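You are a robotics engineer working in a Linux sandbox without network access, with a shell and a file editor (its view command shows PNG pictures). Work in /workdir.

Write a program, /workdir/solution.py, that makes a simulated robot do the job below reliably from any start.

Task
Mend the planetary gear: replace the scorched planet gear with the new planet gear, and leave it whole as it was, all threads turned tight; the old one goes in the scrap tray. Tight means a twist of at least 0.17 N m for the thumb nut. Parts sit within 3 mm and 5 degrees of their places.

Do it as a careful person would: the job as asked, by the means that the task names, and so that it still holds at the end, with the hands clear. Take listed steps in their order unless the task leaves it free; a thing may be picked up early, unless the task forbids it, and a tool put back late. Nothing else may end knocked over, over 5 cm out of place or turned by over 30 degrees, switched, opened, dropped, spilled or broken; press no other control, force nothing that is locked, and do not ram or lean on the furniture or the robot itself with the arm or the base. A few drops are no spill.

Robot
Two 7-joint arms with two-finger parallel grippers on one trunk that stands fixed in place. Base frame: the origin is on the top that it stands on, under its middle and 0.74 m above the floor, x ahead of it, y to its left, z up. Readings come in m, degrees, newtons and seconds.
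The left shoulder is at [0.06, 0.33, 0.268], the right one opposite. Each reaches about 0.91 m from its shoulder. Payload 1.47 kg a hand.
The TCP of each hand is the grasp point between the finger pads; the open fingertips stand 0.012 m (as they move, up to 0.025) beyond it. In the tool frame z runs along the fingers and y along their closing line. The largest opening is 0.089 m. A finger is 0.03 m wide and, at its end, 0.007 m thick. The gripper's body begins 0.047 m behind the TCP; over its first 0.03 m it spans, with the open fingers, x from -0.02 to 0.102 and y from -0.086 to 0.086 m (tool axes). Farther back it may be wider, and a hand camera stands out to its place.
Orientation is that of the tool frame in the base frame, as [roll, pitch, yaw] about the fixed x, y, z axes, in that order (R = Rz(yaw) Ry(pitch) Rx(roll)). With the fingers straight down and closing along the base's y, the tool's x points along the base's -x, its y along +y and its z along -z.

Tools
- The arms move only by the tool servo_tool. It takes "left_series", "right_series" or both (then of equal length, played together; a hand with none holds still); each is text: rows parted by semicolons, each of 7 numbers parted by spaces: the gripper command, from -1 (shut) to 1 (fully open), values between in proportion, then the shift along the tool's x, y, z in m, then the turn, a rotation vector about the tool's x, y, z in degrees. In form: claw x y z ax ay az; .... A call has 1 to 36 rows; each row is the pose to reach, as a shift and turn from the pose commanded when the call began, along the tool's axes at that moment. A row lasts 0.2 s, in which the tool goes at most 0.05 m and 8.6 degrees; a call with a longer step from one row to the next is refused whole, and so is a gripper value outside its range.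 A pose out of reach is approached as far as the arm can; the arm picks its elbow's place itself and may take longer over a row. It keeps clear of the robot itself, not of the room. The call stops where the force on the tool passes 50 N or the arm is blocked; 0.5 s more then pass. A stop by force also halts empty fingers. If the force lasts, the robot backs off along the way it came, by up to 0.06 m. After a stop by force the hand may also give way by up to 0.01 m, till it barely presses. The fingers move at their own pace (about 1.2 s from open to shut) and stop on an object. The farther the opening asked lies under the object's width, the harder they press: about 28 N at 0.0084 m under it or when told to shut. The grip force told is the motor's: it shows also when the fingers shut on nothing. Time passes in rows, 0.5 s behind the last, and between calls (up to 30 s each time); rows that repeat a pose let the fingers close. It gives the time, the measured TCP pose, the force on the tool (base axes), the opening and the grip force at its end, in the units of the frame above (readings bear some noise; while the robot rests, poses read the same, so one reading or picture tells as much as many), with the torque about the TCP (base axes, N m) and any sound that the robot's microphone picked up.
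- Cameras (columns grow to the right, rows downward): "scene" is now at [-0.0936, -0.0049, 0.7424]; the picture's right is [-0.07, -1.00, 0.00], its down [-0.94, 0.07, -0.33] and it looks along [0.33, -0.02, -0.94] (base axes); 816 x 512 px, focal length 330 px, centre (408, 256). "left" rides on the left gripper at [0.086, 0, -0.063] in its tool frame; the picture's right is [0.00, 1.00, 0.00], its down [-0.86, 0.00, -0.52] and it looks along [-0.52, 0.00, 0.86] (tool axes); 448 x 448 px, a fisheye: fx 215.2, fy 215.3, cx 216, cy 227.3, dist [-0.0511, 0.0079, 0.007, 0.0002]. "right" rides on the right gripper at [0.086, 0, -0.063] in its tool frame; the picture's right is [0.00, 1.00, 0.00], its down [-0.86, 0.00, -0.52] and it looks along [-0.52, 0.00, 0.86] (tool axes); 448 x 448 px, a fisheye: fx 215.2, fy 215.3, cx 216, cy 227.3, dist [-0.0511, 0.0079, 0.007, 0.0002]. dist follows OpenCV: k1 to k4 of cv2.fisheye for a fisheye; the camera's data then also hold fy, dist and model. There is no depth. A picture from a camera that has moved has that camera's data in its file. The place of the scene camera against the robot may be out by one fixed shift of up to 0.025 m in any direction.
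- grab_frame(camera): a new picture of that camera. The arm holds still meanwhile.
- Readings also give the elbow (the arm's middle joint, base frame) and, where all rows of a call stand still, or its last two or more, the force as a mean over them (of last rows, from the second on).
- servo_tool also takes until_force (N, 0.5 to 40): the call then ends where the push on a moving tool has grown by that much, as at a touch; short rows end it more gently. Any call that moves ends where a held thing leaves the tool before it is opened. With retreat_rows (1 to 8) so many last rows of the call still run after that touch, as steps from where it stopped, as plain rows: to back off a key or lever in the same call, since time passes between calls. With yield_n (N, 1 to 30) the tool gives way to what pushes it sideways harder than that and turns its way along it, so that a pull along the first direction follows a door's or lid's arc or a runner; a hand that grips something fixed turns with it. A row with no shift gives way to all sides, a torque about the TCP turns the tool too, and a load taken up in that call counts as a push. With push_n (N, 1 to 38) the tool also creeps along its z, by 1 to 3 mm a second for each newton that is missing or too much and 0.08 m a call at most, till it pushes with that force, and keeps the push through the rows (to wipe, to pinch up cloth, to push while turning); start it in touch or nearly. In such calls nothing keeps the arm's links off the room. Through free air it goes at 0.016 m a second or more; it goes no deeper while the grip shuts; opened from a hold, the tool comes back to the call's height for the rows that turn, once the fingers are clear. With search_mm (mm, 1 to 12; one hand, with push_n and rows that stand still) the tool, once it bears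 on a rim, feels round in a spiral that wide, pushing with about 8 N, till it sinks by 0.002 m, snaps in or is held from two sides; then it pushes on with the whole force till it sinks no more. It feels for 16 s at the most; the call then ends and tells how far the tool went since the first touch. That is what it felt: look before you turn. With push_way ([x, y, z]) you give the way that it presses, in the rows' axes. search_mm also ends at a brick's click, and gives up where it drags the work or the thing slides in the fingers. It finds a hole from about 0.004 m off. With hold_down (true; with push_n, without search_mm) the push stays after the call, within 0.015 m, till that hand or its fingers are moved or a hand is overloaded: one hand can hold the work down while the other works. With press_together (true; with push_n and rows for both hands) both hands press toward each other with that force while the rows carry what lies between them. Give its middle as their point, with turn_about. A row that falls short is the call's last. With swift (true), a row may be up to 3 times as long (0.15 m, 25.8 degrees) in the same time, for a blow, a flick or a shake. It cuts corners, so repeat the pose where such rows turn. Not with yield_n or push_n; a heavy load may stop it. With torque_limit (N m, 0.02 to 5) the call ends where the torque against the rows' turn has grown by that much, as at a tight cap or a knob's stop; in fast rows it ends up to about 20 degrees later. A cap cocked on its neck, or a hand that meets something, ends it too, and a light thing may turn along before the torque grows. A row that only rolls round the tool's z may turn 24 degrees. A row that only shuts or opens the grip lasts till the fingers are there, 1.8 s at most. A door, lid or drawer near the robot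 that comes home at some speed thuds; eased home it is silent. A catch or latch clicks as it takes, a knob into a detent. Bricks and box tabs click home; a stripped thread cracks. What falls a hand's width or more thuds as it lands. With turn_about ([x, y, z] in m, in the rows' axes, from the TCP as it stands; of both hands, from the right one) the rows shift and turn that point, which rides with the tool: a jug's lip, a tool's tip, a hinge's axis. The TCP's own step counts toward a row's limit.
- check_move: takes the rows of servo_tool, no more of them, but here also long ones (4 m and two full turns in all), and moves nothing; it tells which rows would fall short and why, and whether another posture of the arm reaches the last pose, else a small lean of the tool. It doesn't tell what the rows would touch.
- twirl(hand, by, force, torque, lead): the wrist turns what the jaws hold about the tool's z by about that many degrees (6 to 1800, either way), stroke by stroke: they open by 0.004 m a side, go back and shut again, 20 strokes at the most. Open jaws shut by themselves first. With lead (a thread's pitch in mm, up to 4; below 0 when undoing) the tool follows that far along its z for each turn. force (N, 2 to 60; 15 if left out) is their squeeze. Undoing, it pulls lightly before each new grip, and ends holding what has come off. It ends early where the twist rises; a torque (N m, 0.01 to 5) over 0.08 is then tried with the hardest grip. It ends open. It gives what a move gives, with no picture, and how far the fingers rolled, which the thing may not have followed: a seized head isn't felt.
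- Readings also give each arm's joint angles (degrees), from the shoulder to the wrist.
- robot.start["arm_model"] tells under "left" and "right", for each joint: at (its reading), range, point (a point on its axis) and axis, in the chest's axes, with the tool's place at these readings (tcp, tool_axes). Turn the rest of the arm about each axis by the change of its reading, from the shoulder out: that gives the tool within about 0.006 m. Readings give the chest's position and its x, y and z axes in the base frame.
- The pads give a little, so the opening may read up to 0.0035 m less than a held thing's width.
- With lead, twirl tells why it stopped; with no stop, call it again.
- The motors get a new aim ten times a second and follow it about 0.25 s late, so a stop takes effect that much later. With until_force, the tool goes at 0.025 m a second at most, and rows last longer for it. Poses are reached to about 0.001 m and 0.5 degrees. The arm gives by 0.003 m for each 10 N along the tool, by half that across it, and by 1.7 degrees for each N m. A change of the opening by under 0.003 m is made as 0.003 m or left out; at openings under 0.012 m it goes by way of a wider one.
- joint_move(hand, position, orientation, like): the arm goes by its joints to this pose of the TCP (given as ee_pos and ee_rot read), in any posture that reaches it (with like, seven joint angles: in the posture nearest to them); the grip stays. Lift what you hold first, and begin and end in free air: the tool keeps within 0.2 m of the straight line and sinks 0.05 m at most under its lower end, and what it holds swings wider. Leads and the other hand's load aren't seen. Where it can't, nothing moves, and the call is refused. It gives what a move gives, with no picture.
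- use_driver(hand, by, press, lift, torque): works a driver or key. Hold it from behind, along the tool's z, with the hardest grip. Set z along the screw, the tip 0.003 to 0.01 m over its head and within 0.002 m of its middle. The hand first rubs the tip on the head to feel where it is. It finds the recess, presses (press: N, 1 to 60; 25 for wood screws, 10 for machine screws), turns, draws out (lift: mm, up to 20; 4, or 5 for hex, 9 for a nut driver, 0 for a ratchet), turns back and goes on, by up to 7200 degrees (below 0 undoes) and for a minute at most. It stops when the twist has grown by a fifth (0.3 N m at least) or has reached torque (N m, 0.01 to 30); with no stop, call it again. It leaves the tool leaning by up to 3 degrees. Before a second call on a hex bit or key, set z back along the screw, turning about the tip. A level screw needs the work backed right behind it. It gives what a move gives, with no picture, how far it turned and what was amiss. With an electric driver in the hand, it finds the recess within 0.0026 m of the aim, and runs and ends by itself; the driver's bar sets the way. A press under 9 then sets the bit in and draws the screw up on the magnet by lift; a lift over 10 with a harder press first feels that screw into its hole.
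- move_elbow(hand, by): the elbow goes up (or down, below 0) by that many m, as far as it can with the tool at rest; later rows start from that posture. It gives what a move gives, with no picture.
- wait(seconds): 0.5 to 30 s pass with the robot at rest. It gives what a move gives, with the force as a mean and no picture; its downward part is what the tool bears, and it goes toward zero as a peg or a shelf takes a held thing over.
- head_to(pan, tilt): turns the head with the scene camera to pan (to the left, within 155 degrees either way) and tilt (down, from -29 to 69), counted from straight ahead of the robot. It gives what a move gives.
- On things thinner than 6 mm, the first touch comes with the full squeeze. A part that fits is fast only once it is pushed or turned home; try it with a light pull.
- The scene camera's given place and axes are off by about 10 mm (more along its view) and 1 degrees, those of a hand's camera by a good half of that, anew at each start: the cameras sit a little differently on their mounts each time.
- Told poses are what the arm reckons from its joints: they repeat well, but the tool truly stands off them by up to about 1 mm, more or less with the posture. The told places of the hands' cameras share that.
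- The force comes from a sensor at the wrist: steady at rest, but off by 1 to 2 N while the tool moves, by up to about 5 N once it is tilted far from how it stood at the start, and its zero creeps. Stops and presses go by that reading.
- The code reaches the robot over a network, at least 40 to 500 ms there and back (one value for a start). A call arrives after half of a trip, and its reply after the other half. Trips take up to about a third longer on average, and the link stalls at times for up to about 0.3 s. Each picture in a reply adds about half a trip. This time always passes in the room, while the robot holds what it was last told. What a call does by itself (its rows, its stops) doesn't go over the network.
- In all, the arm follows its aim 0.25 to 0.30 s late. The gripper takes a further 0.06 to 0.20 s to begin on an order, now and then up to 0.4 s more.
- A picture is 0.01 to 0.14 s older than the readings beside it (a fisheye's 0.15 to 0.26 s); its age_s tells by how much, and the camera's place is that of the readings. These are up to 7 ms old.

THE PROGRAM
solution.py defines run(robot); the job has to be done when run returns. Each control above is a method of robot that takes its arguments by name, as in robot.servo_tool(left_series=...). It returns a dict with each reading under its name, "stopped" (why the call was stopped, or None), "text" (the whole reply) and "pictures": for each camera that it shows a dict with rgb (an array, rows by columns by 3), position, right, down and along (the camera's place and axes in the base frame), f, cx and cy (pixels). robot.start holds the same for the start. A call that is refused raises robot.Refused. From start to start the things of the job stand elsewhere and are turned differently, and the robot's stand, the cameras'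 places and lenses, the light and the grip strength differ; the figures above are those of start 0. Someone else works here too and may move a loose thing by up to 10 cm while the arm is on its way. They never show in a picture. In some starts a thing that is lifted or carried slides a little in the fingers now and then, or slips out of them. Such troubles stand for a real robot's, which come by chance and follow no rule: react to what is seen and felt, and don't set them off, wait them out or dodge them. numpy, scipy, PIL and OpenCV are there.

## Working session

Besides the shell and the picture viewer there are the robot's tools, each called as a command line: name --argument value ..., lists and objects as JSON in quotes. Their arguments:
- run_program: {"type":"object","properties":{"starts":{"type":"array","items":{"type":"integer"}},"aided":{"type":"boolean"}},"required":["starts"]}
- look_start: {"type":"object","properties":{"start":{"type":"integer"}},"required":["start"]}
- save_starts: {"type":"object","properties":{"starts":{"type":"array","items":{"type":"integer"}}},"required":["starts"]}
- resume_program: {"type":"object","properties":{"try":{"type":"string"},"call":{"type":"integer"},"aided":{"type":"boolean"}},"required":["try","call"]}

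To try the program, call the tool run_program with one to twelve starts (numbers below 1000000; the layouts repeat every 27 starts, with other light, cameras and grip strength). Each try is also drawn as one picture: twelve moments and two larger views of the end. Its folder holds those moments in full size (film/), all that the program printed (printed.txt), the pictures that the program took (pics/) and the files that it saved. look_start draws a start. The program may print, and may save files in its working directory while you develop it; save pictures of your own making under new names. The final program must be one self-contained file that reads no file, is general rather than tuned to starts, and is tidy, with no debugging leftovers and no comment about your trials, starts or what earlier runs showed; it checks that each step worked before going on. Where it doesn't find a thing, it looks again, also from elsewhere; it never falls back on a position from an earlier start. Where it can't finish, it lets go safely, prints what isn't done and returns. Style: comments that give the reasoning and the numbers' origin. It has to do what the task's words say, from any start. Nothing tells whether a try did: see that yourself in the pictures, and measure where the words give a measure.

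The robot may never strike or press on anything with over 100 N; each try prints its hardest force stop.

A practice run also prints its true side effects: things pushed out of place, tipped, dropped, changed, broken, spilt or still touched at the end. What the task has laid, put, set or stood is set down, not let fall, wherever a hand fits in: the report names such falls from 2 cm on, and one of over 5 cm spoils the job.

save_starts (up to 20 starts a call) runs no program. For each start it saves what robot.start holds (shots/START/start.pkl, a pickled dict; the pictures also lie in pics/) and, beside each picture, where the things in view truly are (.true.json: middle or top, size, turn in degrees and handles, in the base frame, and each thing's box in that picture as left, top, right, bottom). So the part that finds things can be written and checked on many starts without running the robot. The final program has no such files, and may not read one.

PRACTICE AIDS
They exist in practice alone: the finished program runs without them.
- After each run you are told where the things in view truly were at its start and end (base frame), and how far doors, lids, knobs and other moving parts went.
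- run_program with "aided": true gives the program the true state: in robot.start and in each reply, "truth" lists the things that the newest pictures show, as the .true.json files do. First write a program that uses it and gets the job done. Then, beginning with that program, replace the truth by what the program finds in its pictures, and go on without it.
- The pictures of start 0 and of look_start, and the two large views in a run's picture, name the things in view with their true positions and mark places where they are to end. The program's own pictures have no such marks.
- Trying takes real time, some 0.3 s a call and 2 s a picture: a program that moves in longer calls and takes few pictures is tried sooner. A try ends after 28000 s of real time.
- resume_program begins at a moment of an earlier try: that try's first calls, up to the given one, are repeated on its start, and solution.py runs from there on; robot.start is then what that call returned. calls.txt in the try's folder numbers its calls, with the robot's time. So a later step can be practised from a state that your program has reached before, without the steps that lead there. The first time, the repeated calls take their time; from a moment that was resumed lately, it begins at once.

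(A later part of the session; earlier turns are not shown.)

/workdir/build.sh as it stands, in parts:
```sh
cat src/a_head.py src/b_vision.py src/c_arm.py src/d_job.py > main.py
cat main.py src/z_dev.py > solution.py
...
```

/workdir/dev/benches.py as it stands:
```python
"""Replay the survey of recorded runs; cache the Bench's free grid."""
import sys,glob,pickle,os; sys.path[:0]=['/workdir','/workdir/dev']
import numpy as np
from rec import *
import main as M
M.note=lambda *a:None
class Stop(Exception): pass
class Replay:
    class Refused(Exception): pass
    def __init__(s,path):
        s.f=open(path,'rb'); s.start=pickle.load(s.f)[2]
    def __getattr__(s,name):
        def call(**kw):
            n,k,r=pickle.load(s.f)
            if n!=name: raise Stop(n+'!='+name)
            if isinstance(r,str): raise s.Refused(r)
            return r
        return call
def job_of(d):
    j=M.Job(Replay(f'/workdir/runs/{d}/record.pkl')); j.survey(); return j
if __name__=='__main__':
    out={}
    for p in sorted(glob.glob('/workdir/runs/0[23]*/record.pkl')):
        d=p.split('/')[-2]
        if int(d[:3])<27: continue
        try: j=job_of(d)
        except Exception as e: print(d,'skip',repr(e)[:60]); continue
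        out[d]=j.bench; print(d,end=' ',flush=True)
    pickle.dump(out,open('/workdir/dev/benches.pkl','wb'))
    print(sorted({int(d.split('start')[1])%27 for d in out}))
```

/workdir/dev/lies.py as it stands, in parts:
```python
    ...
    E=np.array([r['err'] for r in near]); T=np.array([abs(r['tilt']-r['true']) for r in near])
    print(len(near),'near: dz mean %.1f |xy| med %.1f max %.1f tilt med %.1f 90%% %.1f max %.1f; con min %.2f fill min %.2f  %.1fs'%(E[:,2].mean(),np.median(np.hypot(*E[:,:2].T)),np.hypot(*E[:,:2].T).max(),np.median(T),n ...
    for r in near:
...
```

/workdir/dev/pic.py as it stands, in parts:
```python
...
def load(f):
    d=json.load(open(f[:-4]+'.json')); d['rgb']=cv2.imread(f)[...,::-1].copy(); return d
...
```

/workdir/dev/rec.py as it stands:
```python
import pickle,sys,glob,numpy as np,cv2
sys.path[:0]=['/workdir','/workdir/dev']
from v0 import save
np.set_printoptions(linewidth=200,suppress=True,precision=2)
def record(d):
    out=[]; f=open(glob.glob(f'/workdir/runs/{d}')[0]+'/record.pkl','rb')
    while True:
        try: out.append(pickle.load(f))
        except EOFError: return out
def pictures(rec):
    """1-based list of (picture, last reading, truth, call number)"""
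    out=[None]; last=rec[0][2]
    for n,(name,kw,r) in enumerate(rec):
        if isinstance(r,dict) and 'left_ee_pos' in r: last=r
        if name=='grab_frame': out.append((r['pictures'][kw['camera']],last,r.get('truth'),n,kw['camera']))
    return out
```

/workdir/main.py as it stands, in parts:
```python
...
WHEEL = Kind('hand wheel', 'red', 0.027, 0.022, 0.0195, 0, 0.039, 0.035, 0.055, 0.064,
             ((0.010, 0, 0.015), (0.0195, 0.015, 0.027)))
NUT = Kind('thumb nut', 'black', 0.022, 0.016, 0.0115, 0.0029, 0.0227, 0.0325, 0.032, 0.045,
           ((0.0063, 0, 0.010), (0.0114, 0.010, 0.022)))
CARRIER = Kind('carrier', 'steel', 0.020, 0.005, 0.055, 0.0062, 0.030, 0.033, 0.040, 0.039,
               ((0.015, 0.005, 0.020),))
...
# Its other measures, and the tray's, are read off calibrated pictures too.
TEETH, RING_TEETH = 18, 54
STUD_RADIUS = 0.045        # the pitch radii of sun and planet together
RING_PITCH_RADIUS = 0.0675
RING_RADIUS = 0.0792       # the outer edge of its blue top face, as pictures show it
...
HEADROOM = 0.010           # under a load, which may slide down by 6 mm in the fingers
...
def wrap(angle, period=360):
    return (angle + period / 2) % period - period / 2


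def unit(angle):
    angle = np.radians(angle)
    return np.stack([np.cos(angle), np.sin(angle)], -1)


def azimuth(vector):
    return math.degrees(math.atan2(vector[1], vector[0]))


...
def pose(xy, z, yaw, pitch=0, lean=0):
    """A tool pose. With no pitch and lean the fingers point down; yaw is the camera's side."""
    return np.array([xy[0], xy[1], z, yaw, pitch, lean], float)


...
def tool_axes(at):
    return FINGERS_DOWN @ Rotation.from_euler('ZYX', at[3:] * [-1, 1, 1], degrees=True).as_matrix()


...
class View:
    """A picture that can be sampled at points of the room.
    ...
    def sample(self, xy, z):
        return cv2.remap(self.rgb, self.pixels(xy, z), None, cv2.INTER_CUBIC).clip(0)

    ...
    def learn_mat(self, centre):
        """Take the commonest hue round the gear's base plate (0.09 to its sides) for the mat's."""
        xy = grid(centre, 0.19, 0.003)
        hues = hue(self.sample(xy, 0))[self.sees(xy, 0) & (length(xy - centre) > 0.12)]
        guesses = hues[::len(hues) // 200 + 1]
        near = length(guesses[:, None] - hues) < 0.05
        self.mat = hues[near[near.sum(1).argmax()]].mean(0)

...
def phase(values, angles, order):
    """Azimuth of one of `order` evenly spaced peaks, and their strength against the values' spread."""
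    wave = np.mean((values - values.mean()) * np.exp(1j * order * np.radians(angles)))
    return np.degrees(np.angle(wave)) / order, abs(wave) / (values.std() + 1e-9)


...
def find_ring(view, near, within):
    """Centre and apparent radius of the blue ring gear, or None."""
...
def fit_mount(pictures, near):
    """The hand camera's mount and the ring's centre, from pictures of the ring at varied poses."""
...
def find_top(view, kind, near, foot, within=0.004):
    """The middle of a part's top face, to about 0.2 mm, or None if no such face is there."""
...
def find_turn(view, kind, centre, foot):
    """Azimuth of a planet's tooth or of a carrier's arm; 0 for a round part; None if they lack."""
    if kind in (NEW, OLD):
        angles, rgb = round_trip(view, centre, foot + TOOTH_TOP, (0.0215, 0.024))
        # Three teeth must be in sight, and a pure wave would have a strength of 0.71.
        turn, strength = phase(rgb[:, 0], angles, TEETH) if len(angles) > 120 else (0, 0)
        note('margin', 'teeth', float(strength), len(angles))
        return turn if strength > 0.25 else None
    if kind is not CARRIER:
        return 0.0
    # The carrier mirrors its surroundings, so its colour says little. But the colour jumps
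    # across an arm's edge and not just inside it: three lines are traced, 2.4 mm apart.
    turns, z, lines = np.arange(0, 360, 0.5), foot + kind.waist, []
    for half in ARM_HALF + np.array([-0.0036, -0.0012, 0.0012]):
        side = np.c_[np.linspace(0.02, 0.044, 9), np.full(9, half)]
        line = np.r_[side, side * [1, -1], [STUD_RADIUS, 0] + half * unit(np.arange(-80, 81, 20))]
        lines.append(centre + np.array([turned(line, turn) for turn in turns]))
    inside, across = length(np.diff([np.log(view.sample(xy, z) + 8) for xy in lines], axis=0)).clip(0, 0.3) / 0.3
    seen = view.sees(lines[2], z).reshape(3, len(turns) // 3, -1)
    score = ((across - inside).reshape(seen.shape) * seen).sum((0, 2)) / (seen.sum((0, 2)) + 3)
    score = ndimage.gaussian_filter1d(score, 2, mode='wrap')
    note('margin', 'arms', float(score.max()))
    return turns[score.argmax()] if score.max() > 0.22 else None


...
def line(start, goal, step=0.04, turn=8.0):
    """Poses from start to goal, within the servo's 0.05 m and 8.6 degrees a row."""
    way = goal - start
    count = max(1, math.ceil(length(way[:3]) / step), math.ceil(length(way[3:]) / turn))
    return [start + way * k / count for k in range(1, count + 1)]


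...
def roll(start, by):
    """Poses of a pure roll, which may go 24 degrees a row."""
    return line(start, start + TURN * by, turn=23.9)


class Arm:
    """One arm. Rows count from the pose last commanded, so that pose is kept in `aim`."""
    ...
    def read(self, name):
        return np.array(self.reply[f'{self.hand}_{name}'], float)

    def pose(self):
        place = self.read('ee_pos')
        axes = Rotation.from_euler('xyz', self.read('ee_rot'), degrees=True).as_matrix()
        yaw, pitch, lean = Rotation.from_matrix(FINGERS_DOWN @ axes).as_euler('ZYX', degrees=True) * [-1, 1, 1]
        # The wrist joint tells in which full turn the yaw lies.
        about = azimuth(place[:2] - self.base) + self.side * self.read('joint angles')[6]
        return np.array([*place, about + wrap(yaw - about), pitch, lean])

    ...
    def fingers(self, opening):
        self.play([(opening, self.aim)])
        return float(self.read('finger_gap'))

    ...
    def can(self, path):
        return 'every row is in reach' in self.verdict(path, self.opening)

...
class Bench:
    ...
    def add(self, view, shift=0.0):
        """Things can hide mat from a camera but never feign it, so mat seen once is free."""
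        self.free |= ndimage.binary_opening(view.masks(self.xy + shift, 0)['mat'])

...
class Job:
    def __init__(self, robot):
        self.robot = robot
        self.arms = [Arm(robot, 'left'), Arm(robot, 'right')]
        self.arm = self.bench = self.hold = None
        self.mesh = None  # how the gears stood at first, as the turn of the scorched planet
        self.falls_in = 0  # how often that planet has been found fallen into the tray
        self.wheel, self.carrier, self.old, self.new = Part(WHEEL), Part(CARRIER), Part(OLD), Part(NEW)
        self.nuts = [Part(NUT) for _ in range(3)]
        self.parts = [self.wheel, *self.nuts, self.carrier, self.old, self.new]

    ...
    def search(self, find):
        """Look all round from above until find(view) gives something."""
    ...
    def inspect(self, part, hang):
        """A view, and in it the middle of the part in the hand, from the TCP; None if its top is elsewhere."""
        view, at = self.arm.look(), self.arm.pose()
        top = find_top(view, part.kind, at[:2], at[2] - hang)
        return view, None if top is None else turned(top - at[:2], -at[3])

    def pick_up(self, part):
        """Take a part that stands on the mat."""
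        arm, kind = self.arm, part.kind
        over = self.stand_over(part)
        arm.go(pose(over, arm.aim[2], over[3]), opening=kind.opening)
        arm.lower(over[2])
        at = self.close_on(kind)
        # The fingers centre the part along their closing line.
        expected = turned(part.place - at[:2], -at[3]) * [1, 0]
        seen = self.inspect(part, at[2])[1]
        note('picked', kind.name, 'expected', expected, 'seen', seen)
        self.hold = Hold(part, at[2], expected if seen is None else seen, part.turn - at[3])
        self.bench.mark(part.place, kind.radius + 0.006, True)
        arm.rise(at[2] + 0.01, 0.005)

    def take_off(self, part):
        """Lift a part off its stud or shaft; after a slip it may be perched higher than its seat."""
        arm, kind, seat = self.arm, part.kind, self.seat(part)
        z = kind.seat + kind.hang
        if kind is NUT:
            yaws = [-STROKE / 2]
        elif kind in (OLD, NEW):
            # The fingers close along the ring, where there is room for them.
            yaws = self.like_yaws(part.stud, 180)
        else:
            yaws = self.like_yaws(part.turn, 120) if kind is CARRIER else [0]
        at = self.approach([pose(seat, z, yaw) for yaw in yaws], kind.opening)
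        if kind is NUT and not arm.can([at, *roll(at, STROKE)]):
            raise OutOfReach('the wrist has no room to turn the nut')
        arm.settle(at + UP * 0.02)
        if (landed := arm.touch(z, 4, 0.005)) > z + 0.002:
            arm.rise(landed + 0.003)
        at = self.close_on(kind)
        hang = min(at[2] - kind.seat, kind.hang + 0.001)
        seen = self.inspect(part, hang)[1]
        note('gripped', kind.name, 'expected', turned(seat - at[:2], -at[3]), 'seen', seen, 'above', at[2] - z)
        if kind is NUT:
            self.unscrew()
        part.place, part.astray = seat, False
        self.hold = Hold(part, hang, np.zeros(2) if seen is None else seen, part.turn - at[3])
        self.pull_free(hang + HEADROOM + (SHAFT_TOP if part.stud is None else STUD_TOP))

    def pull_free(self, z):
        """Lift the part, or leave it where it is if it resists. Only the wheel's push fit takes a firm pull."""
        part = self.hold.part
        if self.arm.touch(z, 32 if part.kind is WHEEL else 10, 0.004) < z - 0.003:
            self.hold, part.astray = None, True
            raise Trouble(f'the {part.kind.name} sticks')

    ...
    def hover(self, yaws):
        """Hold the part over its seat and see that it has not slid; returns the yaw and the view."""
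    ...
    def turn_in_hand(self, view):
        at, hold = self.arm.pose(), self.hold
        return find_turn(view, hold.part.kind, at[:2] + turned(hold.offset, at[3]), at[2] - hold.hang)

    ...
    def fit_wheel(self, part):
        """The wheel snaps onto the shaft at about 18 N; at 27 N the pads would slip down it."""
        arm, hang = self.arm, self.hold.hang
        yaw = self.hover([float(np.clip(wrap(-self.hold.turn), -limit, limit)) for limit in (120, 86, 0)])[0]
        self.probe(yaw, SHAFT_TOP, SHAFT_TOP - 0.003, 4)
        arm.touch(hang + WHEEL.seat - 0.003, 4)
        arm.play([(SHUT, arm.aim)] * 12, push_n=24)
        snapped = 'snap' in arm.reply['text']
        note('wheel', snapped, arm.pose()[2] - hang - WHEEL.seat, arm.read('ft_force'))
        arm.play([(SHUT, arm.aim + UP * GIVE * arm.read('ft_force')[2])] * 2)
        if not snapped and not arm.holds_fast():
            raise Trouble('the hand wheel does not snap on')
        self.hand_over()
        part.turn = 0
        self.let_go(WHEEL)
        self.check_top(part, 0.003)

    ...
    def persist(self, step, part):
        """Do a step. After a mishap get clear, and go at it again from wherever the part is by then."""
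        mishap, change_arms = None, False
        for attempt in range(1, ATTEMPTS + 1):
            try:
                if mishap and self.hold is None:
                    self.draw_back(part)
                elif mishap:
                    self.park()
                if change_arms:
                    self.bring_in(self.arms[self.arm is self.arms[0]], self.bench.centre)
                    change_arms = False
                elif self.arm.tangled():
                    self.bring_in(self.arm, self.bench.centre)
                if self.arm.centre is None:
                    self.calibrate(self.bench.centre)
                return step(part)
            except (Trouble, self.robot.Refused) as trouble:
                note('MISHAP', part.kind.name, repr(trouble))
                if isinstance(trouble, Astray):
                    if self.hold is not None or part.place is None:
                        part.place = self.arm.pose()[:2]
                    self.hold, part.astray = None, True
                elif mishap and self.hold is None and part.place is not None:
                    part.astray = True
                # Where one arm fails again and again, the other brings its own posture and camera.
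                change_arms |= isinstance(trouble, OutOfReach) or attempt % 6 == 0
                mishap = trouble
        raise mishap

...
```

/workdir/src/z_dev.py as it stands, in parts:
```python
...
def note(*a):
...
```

View /tmp/w.png

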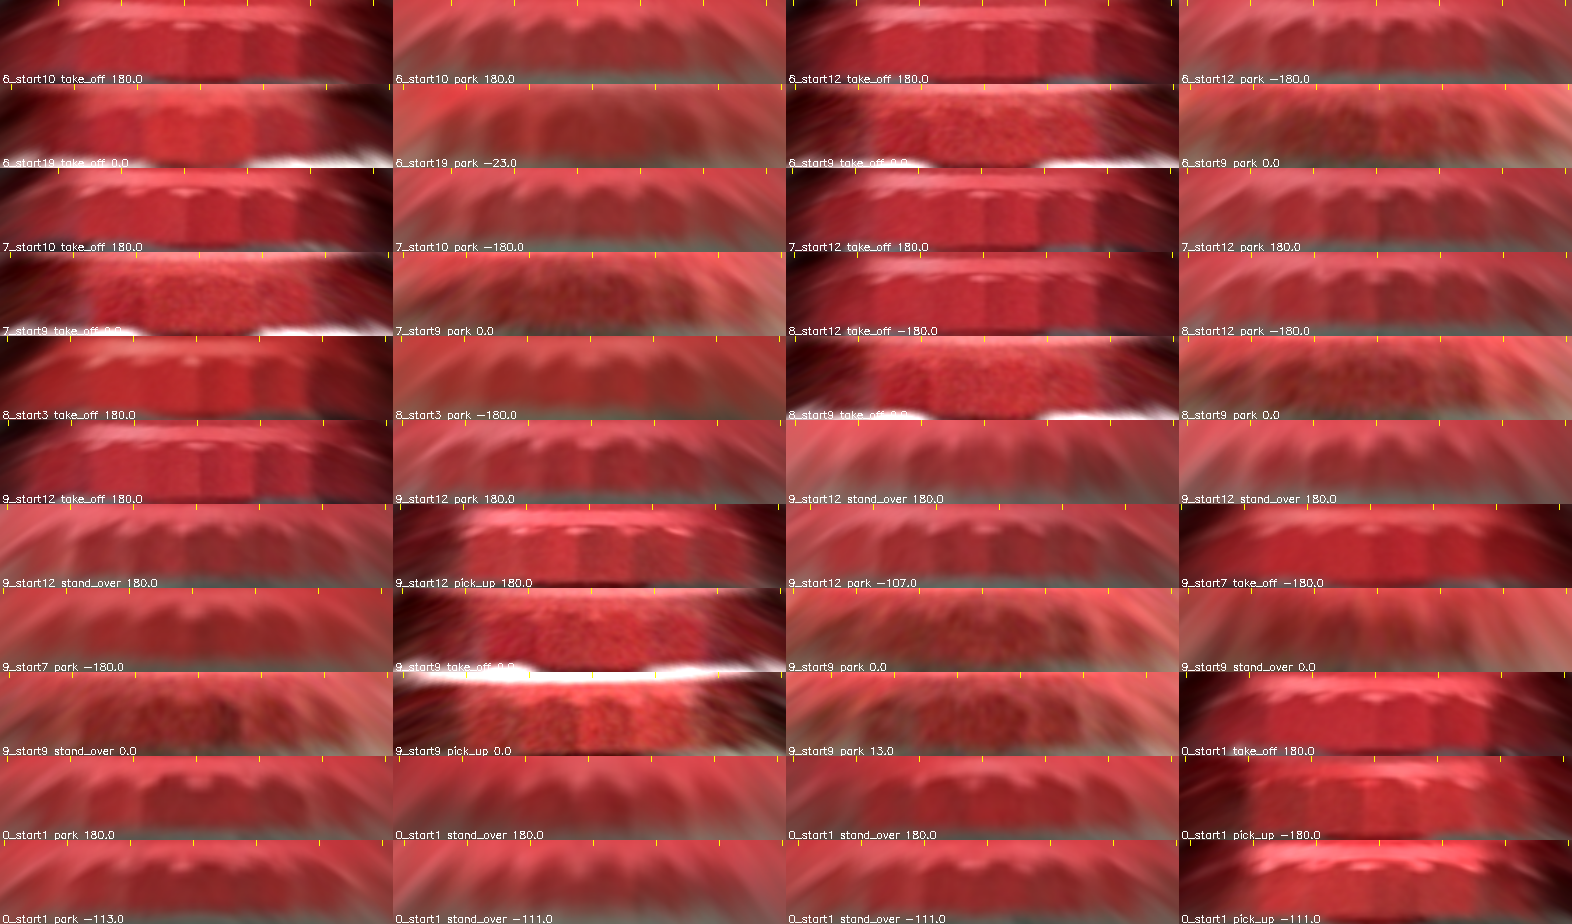

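```bash
cd /workdir && cat > dev/wheels2.py <<'E'
"""Wheel sightings in the fingers, of recorded runs; the mount is fitted afresh."""
import sys,re; sys.path[:0]=['/workdir','/workdir/dev']
from benches import *
from main import *
out=[]
for d in sys.argv[2:]:
    d=d.rstrip('/').split('/')[-1]
    try:
        rec=record(d); P=pictures(rec); log=open(f'/workdir/runs/{d}/log.txt').read().split('\n')
    except Exception as e: continue
    class R: start=rec[0][2]
    arms={h:Arm(R,h) for h in('left','right')}; seen=set()
    for l in log:
        m=re.search(r' p(\d+) margin rim \S+ @(\w+)',l)
        if not m or m[1] in seen or m[2] not in('take_off','pick_up','hover'): continue
        seen.add(m[1]); pic,last,truth,n,cam=P[int(m[1])]; arm=arms[cam]
        try:
          if arm.centre is None:
            pics=[]
            for p,la,_,_,_ in [p for p in P[1:] if p[4]==cam][:11]:
                arm.reply=la; at=arm.pose(); pics.append(dict(p,position=at[:3]+tool_axes(at)@arm.lens))
                if len(pics)==1: near=find_ring(View(pics[0]),at[:2],0.09)[0]
            arm.mount,arm.centre=fit_mount(pics,near); v=View(pics[0],arm.mount); v.learn_mat(arm.centre); arm.mat=v.mat
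        except Exception as e: print(d,'skip',e); break
        arm.reply=last; at=arm.pose()
        out.append(dict(run=d,p=int(m[1]),who=m[2],pic=dict(pic,position=at[:3]+tool_axes(at)@arm.lens),mount=arm.mount,mat=arm.mat,at=at,centre=arm.centre,
                        truth=[t for t in truth or [] if t["name"]=="hand wheel"],mishap=any('MISHAP hand wheel' in x for x in log)))
pickle.dump(out,open(sys.argv[1],'wb')); print(len(out))
E
ls -d runs/03[1-9]_* runs/04[0-5]_* | wc -l
export OMP_NUM_THREADS=1 OPENBLAS_NUM_THREADS=1
time ( python dev/wheels2.py /tmp/wa.pkl runs/03[1-7]_* & python dev/wheels2.py /tmp/wb.pkl runs/03[89]_* runs/04[0-5]_* & wait )
python - <<'E'
import json,glob
print(sorted({t['yaw'] for f in glob.glob('/workdir/shots/*/pics/000_scene.true.json') for d in [json.load(open(f))] for t in (d if isinstance(d,list) else d.get('things',d)) if t['name']=='hand wheel'}))
E
```

```text
107
0
218
[-180.0, 0.0]
real	1m48.589s
user	1m46.836s
sys	0m5.180s
```

```bash
cd /workdir && cat > dev/flutes2.py <<'E'
import sys,pickle; sys.path[:0]=['/workdir','/workdir/dev']
import main as M; M.note=lambda *a:None
from main import *
S=pickle.load(open('/tmp/wb.pkl','rb')); T=[]
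for s in S:
    v=View(s['pic'],s['mount'],s['mat']); at=s['at']
    hang=min(at[2]-WHEEL.seat,WHEEL.hang+0.001) if s['who']=='take_off' else at[2] if s['who']=='pick_up' else hang
    c=find_top(v,WHEEL,at[:2],at[2]-hang)
    if c is None: continue
    s.update(v=v,c=c,foot=at[2]-hang); T.append(s)
pickle.dump(T,open('/tmp/wc.pkl','wb')); print(len(T))
E
python dev/flutes2.py
cat > dev/flutes3.py <<'E'
import sys,pickle; sys.path[:0]=['/workdir','/workdir/dev']
import main as M; M.note=lambda *a:None
from main import *
T=pickle.load(open('/tmp/wc.pkl','rb'))
def steps(s,span=50,lo=0.016,hi=0.022,sig=2,ch=0):
    v,c,foot=s['v'],s['c'],s['foot']; ang=azimuth(v.place[:2]-c)+np.arange(-span,span,0.5)
    z=foot+np.linspace(lo,hi,16); xy=np.broadcast_to(c+0.0192*unit(ang),(len(z),len(ang),2))
    g=np.log(v.sample(xy,z[:,None]).mean(0).sum(-1) if ch else v.sample(xy,z[:,None]).mean(0)[:,0])
    d=ndimage.gaussian_filter1d(g,sig,order=1); d=d-np.median(d)
    return phase(abs(d),ang,18)
def tops(s,span=50,lo=0.022,hi=0.025):
    v,c,foot=s['v'],s['c'],s['foot']; ang=azimuth(v.place[:2]-c)+np.arange(-span,span,0.5)
    z=foot+np.linspace(lo,hi,8); xy=np.broadcast_to(c+0.0192*unit(ang),(len(z),len(ang),2))
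    g=np.log(v.sample(xy,z[:,None]).mean(0).sum(-1)); g=g-ndimage.gaussian_filter1d(g,20)
    return phase(g,ang,18)
def rep(name,f):
    for who in('take_off','hover'):
        r=np.array([f(s) for s in T if s['who']==who and not s['mishap']]); e=wrap(r[:,0],20)
        print(name,who,len(e),'mean %.1f'%np.median(e),'abs p50/90/max',np.percentile(abs(e),[50,90,100]).round(1),'strength',np.percentile(r[:,1],[0,10,50]).round(2))
if __name__=='__main__':
    for span in(40,50):
        for sig in(2,3,4):
            for ch in (0,1): rep(f'steps {span} {sig} {ch}',lambda s:steps(s,span,sig=sig,ch=ch))
    for lo,hi in((.021,.024),(.022,.025),(.023,.025),(.024,.026)): rep(f'tops {lo}',lambda s:tops(s,50,lo,hi))
E
python dev/flutes3.py
```

```text
218
steps 40 2 0 take_off 63 mean 0.1 abs p50/90/max [0.5 1.1 1.7] strength [0.2  0.27 0.33]
steps 40 2 0 hover 54 mean 0.1 abs p50/90/max [0.7 8.4 9.8] strength [0.05 0.25 0.34]
steps 40 2 1 take_off 63 mean 0.1 abs p50/90/max [0.6 1.8 8.9] strength [0.04 0.14 0.3 ]
steps 40 2 1 hover 54 mean 0.0 abs p50/90/max [0.8 8.6 9.9] strength [0.07 0.19 0.3 ]
steps 40 3 0 take_off 63 mean 0.0 abs p50/90/max [0.5 1.2 2.2] strength [0.19 0.29 0.34]
steps 40 3 0 hover 54 mean 0.1 abs p50/90/max [0.8 9.  9.8] strength [0.02 0.26 0.34]
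steps 40 3 1 take_off 63 mean 0.0 abs p50/90/max [0.7 1.9 9.7] strength [0.06 0.18 0.31]
steps 40 3 1 hover 54 mean 0.1 abs p50/90/max [ 0.7  8.5 10. ] strength [0.13 0.18 0.31]
steps 40 4 0 take_off 63 mean 0.2 abs p50/90/max [0.6 1.5 2.8] strength [0.11 0.26 0.34]
steps 40 4 0 hover 54 mean -0.0 abs p50/90/max [1.  9.1 9.7] strength [0.02 0.26 0.33]
steps 40 4 1 take_off 63 mean 0.1 abs p50/90/max [0.6 2.  7.8] strength [0.04 0.18 0.3 ]
steps 40 4 1 hover 54 mean 0.3 abs p50/90/max [ 1.   8.5 10. ] strength [0.11 0.18 0.33]
steps 50 2 0 take_off 63 mean 0.5 abs p50/90/max [0.6 1.3 2.1] strength [0.13 0.23 0.35]
steps 50 2 0 hover 54 mean 0.4 abs p50/90/max [0.9 7.8 9.9] strength [0.2  0.25 0.35]
steps 50 2 1 take_off 63 mean 1.1 abs p50/90/max [1.1 4.9 9.7] strength [0.   0.06 0.27]
steps 50 2 1 hover 54 mean 0.5 abs p50/90/max [1.1 7.9 9.8] strength [0.03 0.13 0.3 ]
steps 50 3 0 take_off 63 mean 0.6 abs p50/90/max [0.6 1.3 2. ] strength [0.15 0.25 0.36]
steps 50 3 0 hover 54 mean 0.3 abs p50/90/max [0.9 7.9 9.9] strength [0.19 0.26 0.36]
steps 50 3 1 take_off 63 mean 0.8 abs p50/90/max [0.9 3.8 9.3] strength [0.01 0.08 0.3 ]
steps 50 3 1 hover 54 mean 0.4 abs p50/90/max [1.2 8.  9.9] strength [0.02 0.14 0.31]
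steps 50 4 0 take_off 63 mean 0.5 abs p50/90/max [0.6 1.3 1.9] strength [0.16 0.26 0.37]
steps 50 4 0 hover 54 mean 0.3 abs p50/90/max [0.9 8.3 9.9] strength [0.16 0.25 0.36]
steps 50 4 1 take_off 63 mean 0.7 abs p50/90/max [0.9 3.4 5.6] strength [0.02 0.09 0.32]
steps 50 4 1 hover 54 mean 0.4 abs p50/90/max [ 1.1  8.3 10. ] strength [0.03 0.12 0.32]
tops 0.021 take_off 63 mean -1.0 abs p50/90/max [1.  3.  3.8] strength [0.06 0.25 0.32]
tops 0.021 hover 54 mean -1.1 abs p50/90/max [1.8 6.7 9.5] strength [0.1  0.18 0.3 ]
tops 0.022 take_off 63 mean -0.5 abs p50/90/max [0.6 1.7 2.7] strength [0.19 0.3  0.37]
tops 0.022 hover 54 mean -0.7 abs p50/90/max [1.4 7.4 9.8] strength [0.18 0.22 0.35]
tops 0.023 take_off 63 mean -0.4 abs p50/90/max [0.5 1.3 1.9] strength [0.25 0.34 0.41]
tops 0.023 hover 54 mean -0.5 abs p50/90/max [1.1 7.9 9.5] strength [0.19 0.28 0.39]
tops 0.024 take_off 63 mean -0.4 abs p50/90/max [0.5 1.3 2.1] strength [0.1  0.26 0.35]
tops 0.024 hover 54 mean -0.3 abs p50/90/max [1.1 7.9 9.5] strength [0.13 0.23 0.31]
```

```bash
cd /workdir && cat > dev/flutes4.py <<'E'
import sys; sys.path[:0]=['/workdir','/workdir/dev']
from flutes3 import *
by={}
for s in T: by.setdefault(s['run'],[]).append(s)
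for r,ss in by.items():
    h=[s for s in ss if s['who']=='hover']
    if h and abs(wrap(steps(h[-1],45)[0],20))>2:
        print(r,'MISHAP' if h[0]['mishap'] else '', ' | '.join('%s yaw %.0f: %.1f(%.2f) %.1f(%.2f)'%(s['who'],s['at'][3],*steps(s,45),*tops(s,50,.023,.025)) for s in ss))
d=np.array([wrap(steps(s,45)[0]-tops(s,50,.023,.025)[0],20) for s in T]); print(np.percentile(abs(d),[50,90,99,100]))
E
python dev/flutes4.py; grep -h "moved hand wheel" runs/03[89]_*/log.txt runs/04[0-5]_*/log.txt | wc -l;  grep -l "moved hand wheel" runs/03[89]_*/log.txt runs/04[0-5]_*/log.txt
```

```text
038_start85  take_off yaw 0: -0.4(0.38) -0.2(0.46) | pick_up yaw 22: -0.1(0.32) -0.5(0.23) | hover yaw 22: -2.1(0.37) -1.1(0.30)
039_start65  take_off yaw 0: 0.8(0.36) 0.5(0.41) | pick_up yaw 68: 7.2(0.44) 8.7(0.52) | hover yaw 90: 9.7(0.43) -9.3(0.37)
039_start71  take_off yaw 0: 0.6(0.35) 0.5(0.42) | pick_up yaw -67: -7.7(0.39) -8.2(0.51) | hover yaw -90: -9.8(0.44) 9.0(0.45)
039_start73  take_off yaw -0: 1.0(0.36) 1.1(0.42) | pick_up yaw -135: 9.2(0.31) 7.9(0.39) | hover yaw 120: 3.5(0.40) 4.5(0.27)
039_start75  take_off yaw 0: 0.1(0.31) -1.5(0.35) | pick_up yaw -158: -2.2(0.34) -1.4(0.45) | hover yaw -68: 8.0(0.48) 7.0(0.37)
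039_start76 MISHAP take_off yaw 0: 0.3(0.42) 1.8(0.30) | pick_up yaw 67: 7.2(0.28) 7.7(0.48) | hover yaw 0: -5.9(0.32) -6.3(0.23) | pick_up yaw 90: 2.5(0.34) 3.9(0.51) | hover yaw 1: -5.3(0.27) -4.1(0.18)
041_start112  take_off yaw 0: 0.7(0.42) -0.4(0.49) | pick_up yaw 67: -8.8(0.17) -6.6(0.52) | hover yaw 68: -6.7(0.09) -6.3(0.41)
041_start81 MISHAP take_off yaw 0: 0.8(0.34) 0.1(0.46) | pick_up yaw 135: 4.8(0.34) 3.9(0.62) | hover yaw 120: 1.3(0.30) 0.1(0.50) | pick_up yaw -90: 10.0(0.37) -8.7(0.48) | hover yaw 45: 5.3(0.33) 4.0(0.43)
041_start94  take_off yaw 0: 0.2(0.35) -0.2(0.41) | pick_up yaw -68: 9.4(0.44) 8.6(0.46) | hover yaw -68: 8.1(0.34) 8.1(0.38)
041_start97  take_off yaw 0: -0.2(0.36) -0.2(0.37) | pick_up yaw -45: 7.4(0.13) 5.2(0.46) | hover yaw -45: 7.3(0.10) 5.0(0.47)
042_start103  take_off yaw -0: -0.5(0.36) -0.4(0.41) | pick_up yaw 68: -7.1(0.38) -7.7(0.48) | hover yaw 68: -8.0(0.30) -7.2(0.40)
042_start80  take_off yaw -0: 0.8(0.32) -1.9(0.41) | pick_up yaw -90: 9.5(0.37) -8.7(0.36) | hover yaw -90: 9.8(0.43) -7.6(0.33)
042_start90  take_off yaw 0: 0.3(0.37) -0.3(0.33) | pick_up yaw 22: 3.5(0.17) -2.0(0.51) | hover yaw 22: -3.9(0.26) -1.3(0.29)
042_start91  take_off yaw 0: 0.6(0.34) -0.7(0.44) | pick_up yaw 112: 7.9(0.46) 7.5(0.52) | hover yaw 112: 7.1(0.44) 6.8(0.48)
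042_start92  take_off yaw 0: 0.3(0.39) -0.9(0.42) | pick_up yaw 67: -9.1(0.31) -6.3(0.44) | hover yaw -23: 2.4(0.29) 3.1(0.29)
044_start100 MISHAP take_off yaw -0: 0.8(0.40) 0.4(0.41) | pick_up yaw 67: 7.3(0.44) 8.4(0.51) | hover yaw 0: 8.6(0.26) 5.1(0.23) | pick_up yaw -0: 7.5(0.35) 8.1(0.35) | hover yaw 0: 6.3(0.24) 4.4(0.20)
044_start101  take_off yaw 0: -0.2(0.40) -0.7(0.44) | pick_up yaw 45: -4.4(0.29) -4.0(0.51) | hover yaw 45: -5.2(0.29) -8.0(0.19)
044_start102 MISHAP take_off yaw -0: 0.3(0.39) 0.3(0.37) | pick_up yaw 22: 0.1(0.25) -2.2(0.45) | hover yaw 22: 6.9(0.32) 5.8(0.36) | pick_up yaw -90: -5.0(0.35) -5.3(0.51) | hover yaw 22: 6.7(0.36) 5.7(0.32)
044_start104  take_off yaw 0: 0.2(0.38) 0.4(0.40) | pick_up yaw 23: -2.2(0.36) -1.0(0.45) | hover yaw 23: -2.4(0.34) -1.0(0.39)
044_start106  take_off yaw -0: -0.3(0.40) -1.4(0.38) | pick_up yaw 135: 5.2(0.46) 4.3(0.48) | hover yaw 120: -9.2(0.37) -9.5(0.41)
044_start99  take_off yaw 0: 0.1(0.39) -1.0(0.39) | pick_up yaw -90: 9.7(0.40) -9.2(0.45) | hover yaw -90: 9.8(0.41) -8.3(0.37)
045_start121  take_off yaw -0: 1.0(0.38) 0.2(0.34) | pick_up yaw -45: 3.2(0.23) 4.2(0.53) | hover yaw -45: 9.3(0.18) 5.3(0.37)
[0.86989649 1.86146361 3.39107516 5.4600157 ]
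0
```

```bash
cd /workdir && cat > dev/flutes5.py <<'E'
import sys,pickle; sys.path[:0]=['/workdir','/workdir/dev']
import main as M; M.note=lambda *a:None
from main import *
T=pickle.load(open('/tmp/wc.pkl','rb'))
def waves(s,N=20,span=45,R=0.0195):
    v,c,foot=s['v'],s['c'],s['foot']; ang=azimuth(v.place[:2]-c)+np.arange(-span,span,0.5)
    z=foot+np.linspace(0.016,0.025,19); rgb=v.sample(np.broadcast_to(c+R*unit(ang),(len(z),len(ang),2)),z[:,None])
    d=ndimage.gaussian_filter1d(np.log(rgb[:13,:,0].mean(0)),2.5,order=1); d=abs(d-np.median(d))
    g=np.log(rgb[14:].mean((0,2))); g=g-ndimage.gaussian_filter1d(g,20)
    return phase(d,ang,N),phase(g,ang,N),phase(d/d.std()+g/g.std(),ang,N)
if __name__=='__main__':
  for N,R in((18,.0195),(19,.0195),(20,.0185),(20,.019),(20,.0195),(20,.020),(20,.0205),(21,.0195)):
    for who in('take_off','hover'):
        r=np.array([waves(s,N,R=R) for s in T if s['who']==who and not s['mishap'] and abs(s['at'][3])<119]); e=wrap(r[...,0],360/N)
        print(N,R,who,len(e),*['| %s %s'%(np.percentile(abs(e[:,k]),[50,90,100]).round(1),np.percentile(r[:,k,1],[0,50]).round(2)) for k in range(3)])
E
python dev/flutes5.py
```

```text
18 0.0195 take_off 63 | [0.3 0.9 1.7] [0.3  0.37] | [1.8 3.7 6.7] [0.04 0.24] | [0.7 1.6 1.9] [0.26 0.39]
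18 0.0195 hover 51 | [0.6 8.3 9.9] [0.11 0.34] | [3.1 7.1 9.5] [0.06 0.25] | [1.2 6.8 9.6] [0.11 0.38]
19 0.0195 take_off 63 | [0.7 1.5 2. ] [0.24 0.36] | [0.6 1.4 1.8] [0.22 0.43] | [0.3 0.7 0.9] [0.39 0.5 ]
19 0.0195 hover 51 | [0.9 4.9 6.3] [0.1  0.37] | [1.  3.4 6.9] [0.08 0.43] | [0.6 4.2 6.4] [0.3 0.5]
20 0.0185 take_off 63 | [4.9 7.2 9. ] [0.02 0.13] | [0.4 0.9 2.2] [0.07 0.57] | [0.7 1.7 3.4] [0.07 0.39]
20 0.0185 hover 51 | [5.1 6.9 8.8] [0.03 0.12] | [0.5 1.6 8.8] [0.04 0.56] | [0.7 2.2 8.2] [0.04 0.39]
20 0.019 take_off 63 | [2.5 4.  7.7] [0.02 0.16] | [0.3 0.9 1.2] [0.2 0.6] | [0.6 1.1 1.6] [0.21 0.48]
20 0.019 hover 51 | [2.1 3.9 7.4] [0.03 0.17] | [0.6 1.4 8.8] [0.15 0.57] | [0.5 1.6 8.3] [0.17 0.48]
20 0.0195 take_off 63 | [1.3 2.2 3.2] [0.08 0.27] | [0.4 0.9 1.2] [0.29 0.56] | [0.4 0.8 1.4] [0.33 0.52]
20 0.0195 hover 51 | [1.2 2.4 7.5] [0.08 0.27] | [0.7 1.5 8.8] [0.24 0.54] | [0.5 1.4 8.5] [0.27 0.53]
20 0.02 take_off 63 | [0.8 1.4 2.6] [0.16 0.34] | [0.6 1.8 2.1] [0.23 0.43] | [0.4 0.7 1.2] [0.36 0.48]
20 0.02 hover 51 | [0.8 1.6 7.9] [0.1  0.35] | [1.2 2.2 8.4] [0.11 0.41] | [0.5 1.4 8.8] [0.34 0.48]
20 0.0205 take_off 63 | [0.5 1.2 1.7] [0.16 0.36] | [1.6 4.2 8.7] [0.04 0.25] | [0.6 1.5 1.7] [0.28 0.4 ]
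20 0.0205 hover 51 | [0.5 1.6 8.5] [0.13 0.34] | [2.2 5.  6.7] [0.03 0.23] | [0.8 1.5 8.3] [0.21 0.37]
21 0.0195 take_off 63 | [3.2 7.4 8.5] [0.03 0.13] | [0.5 1.3 2.4] [0.23 0.54] | [0.8 1.4 2.2] [0.17 0.4 ]
21 0.0195 hover 51 | [2.8 6.3 7.5] [0.01 0.14] | [1.2 3.9 5.4] [0.06 0.52] | [1.2 3.9 6. ] [0.15 0.39]
```

```bash
cd /workdir && python - <<'E'
import re
def sub(f,a,b):
    s=open(f).read(); assert s.count(a)==1,(f,a,s.count(a)); open(f,'w').write(s.replace(a,b))
sub('src/a_head.py',"TEETH, RING_TEETH = 18, 54\n","TEETH, RING_TEETH = 18, 54\nFLUTES = 20                # round the hand wheel\n")
sub('src/b_vision.py','''    """Azimuth of a planet's tooth or of a carrier's arm; 0 for a round part; None if they lack."""
''','''    """Azimuth of a planet's tooth, a carrier's arm or a wheel's ridge; 0 for a nut; None if teeth or arms lack."""
''')
sub('src/b_vision.py','''    if kind is not CARRIER:
        return 0.0
''','''    if kind is WHEEL:
        # The shading of the wall jumps at each ridge between two flutes, and the ridge's top catches the light.
        # Together they give the turn to 1.5 degrees, but only from as close as the fingers.
        angles = azimuth(view.place[:2] - centre) + np.arange(-45, 45, 0.5)
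        levels = foot + np.linspace(0.016, 0.025, 19)[:, None]
        wall = view.sample(np.tile(centre + 0.02 * unit(angles), (len(levels), 1, 1)), levels) + 8
        slope = ndimage.gaussian_filter1d(np.log(wall[:13, :, 0].mean(0)), 2.5, order=1)
        top = np.log(wall[14:].mean((0, 2)))
        cues = abs(slope - np.median(slope)), top - ndimage.gaussian_filter1d(top, 20)
        return phase(sum(cue / (cue.std() + 1e-9) for cue in cues), angles, FLUTES)[0]
    if kind is NUT:
        return 0.0
''')
sub('src/d_job.py','''        self.falls_in = 0 ''','''        self.ridge = None  # how the wheel stood at first, as the azimuth of one of its ridges
        self.falls_in = 0 ''')
sub('src/d_job.py','''        seen = self.inspect(part, hang)[1]
        note('gripped',''','''        view, seen = self.inspect(part, hang)
        note('gripped',''')
sub('src/d_job.py','''part.turn - at[3])
        self.pull_free(hang + HEADROOM''','''part.turn - at[3])
        if kind is WHEEL and self.ridge is None:
            self.ridge = self.turn_in_hand(view)
        self.pull_free(hang + HEADROOM''')
sub('src/d_job.py','''        arm, hang = self.arm, self.hold.hang
        yaw = self.hover([float(np.clip(wrap(-self.hold.turn), -limit, limit)) for limit in (120, 86, 0)])[0]
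''','''        arm, hang, flute = self.arm, self.hold.hang, 360 / FLUTES
        yaw, view = self.hover([float(np.clip(wrap(-self.hold.turn), -limit, limit)) for limit in (120, 86, 0)])
        note('wheel turn', self.ridge, yaw + self.hold.turn, wrap(self.ridge - self.turn_in_hand(view), flute))
        # A fall may have turned it. It has no mark, so it is as it was once its flutes stand where they stood.
        yaw += wrap(self.ridge - self.turn_in_hand(view), flute)
        if not arm.can(roll(arm.aim, yaw - arm.aim[3])):
            yaw -= math.copysign(flute, yaw)
''')
sub('src/d_job.py','''                note('MISHAP', part.kind.name, repr(trouble))
''','''                note('MISHAP', part.kind.name, repr(trouble))
                print(f'Mishap with the {part.kind.name}: {trouble}')
''')
E
sh build.sh && python dev/final.py && awk 'length>120' final.py | wc -l
cat > dev/flutes6.py <<'E'
import sys,pickle; sys.path[:0]=['/workdir','/workdir/dev']
import main as M; M.note=lambda *a:None
from main import *
T=pickle.load(open('/tmp/wc.pkl','rb')); by={}
for s in T: s['r']=find_turn(s['v'],WHEEL,s['c'],s['foot']); by.setdefault(s['run'],[]).append(s)
print('take_off',np.percentile([abs(s['r']) for s in T if s['who']=='take_off'],[50,90,100]))
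e=[]
for r,ss in by.items():
    if ss[-1]['who']!='hover': continue
    d=wrap(ss[0]['r']-ss[-1]['r'],18); e.append(abs(d))
    if abs(d)>2: print(r,'MISHAP'*ss[0]['mishap'],' | '.join('%s yaw %.0f: %.1f'%(s['who'],s['at'][3],s['r']) for s in ss))
print(len(e),np.percentile(e,[50,80,90]))
E
python dev/flutes6.py; grep -n "turn" src/d_job.py | grep -i wheel; sed -n '/def stand_over/,/def close_on/p' src/d_job.py | grep -n -B2 -A3 "is not WHEEL"
```

```text
never called run
1894 lines
0
take_off [0.36006366 0.75344172 1.15126533]
039_start67  take_off yaw -0: -0.2 | pick_up yaw 203: 5.1 | hover yaw -120: 7.7
039_start73  take_off yaw -0: 0.9 | pick_up yaw -135: -5.6 | hover yaw 120: -1.7
039_start76 MISHAP take_off yaw 0: 0.1 | pick_up yaw 67: -4.8 | hover yaw 0: -6.3 | pick_up yaw 90: -6.4 | hover yaw 1: -5.2
041_start81 MISHAP take_off yaw 0: 0.5 | pick_up yaw 135: -0.6 | hover yaw 120: -5.5 | pick_up yaw -90: 0.8 | hover yaw 45: 8.8
044_start100 MISHAP take_off yaw -0: 0.8 | pick_up yaw 67: -3.9 | hover yaw 0: 6.8 | pick_up yaw -0: 6.8 | hover yaw 0: 5.1
044_start102 MISHAP take_off yaw -0: -0.2 | pick_up yaw 22: 0.8 | hover yaw 22: 8.5 | pick_up yaw -90: 3.8 | hover yaw 22: 8.0
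044_start106  take_off yaw -0: -0.9 | pick_up yaw 135: -0.7 | hover yaw 120: 2.8
044_start95  take_off yaw -0: -0.7 | pick_up yaw 113: -0.6 | hover yaw 113: -8.8
59 [0.4163217  1.35138886 3.80426551]
8:    turn: float = 0.0         # azimuth of a tooth or arm; for the wheel, its turn since it came off
290:                # Wheel and carrier are best taken so that the wrist can put them back turned as they were.
788:        note('wheel turn', self.ridge, yaw + self.hold.turn, wrap(self.ridge - self.turn_in_hand(view), flute))
23-                over = None
24-            part.place = found[0]
25:            if kind is not WHEEL:
26-                # A picture tells the turn only up to a whole arm, or six teeth.
27-                part.turn += wrap(found[1] - part.turn, 120)
28-            if over is not None:
```

```bash
cd /workdir && python - <<'E'
import sys,pickle; sys.path[:0]=['/workdir','/workdir/dev']
import main as M; M.note=lambda *a:None
from main import *
T=[s for s in pickle.load(open('/tmp/wc.pkl','rb')) if s['run']=='044_start95']; ims=[]
for s in T:
    v,c,foot=s['v'],s['c'],s['foot']; f=azimuth(v.place[:2]-c); ang=f+np.arange(-60,60,0.25); z=foot+np.arange(0.029,0.013,-0.0001)
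    im=v.sample(np.tile(c+0.02*unit(ang),(len(z),1,1)),z[:,None]); im=np.clip(im*170/im[60:120,:,0].mean(),0,255).astype(np.uint8)[...,::-1].copy()
    r=find_turn(v,WHEEL,c,foot)
    for k in range(20):
        x=int((wrap(r+18*k-f)+60)*4); cv2.line(im,(x,0),(x,20),(0,255,255))
    cv2.putText(im,'%s %.1f'%(s['who'],r),(3,150),0,.6,(255,255,255)); ims.append(im)
cv2.imwrite('/tmp/w.png',np.vstack(ims))
E
grep -i wheel runs/044_start95/log.txt | grep -v margin | tail -8
```

```text
  90s c59 p13 gripped hand wheel expected [-0.0003 -0.0000] seen [-0.0002 -0.0003] above 0.0001
 100s c64 p14 over spot hand wheel [0.2967 0.0646] 0.0000 0.0400
 105s c66 p14 set down hand wheel -0.0001 True
1277s c582 p62 picked hand wheel expected [-0.0001 0.0000] seen [-0.0004 -0.0002]
1284s c587 p63 hover hand wheel [-0.0004 -0.0002] [-0.0013 -0.0001] 0.0856
1289s c589 p63 probe hand wheel [0.0000 0.0000] foot 0.0688 F [-0.60 0.2000 -1.0]
1294s c591 p63 wheel True -0.0023 [-2.2 -10.4 23.1]
1300s c596 p64 fitted hand wheel [0.0005 0.0005]
```

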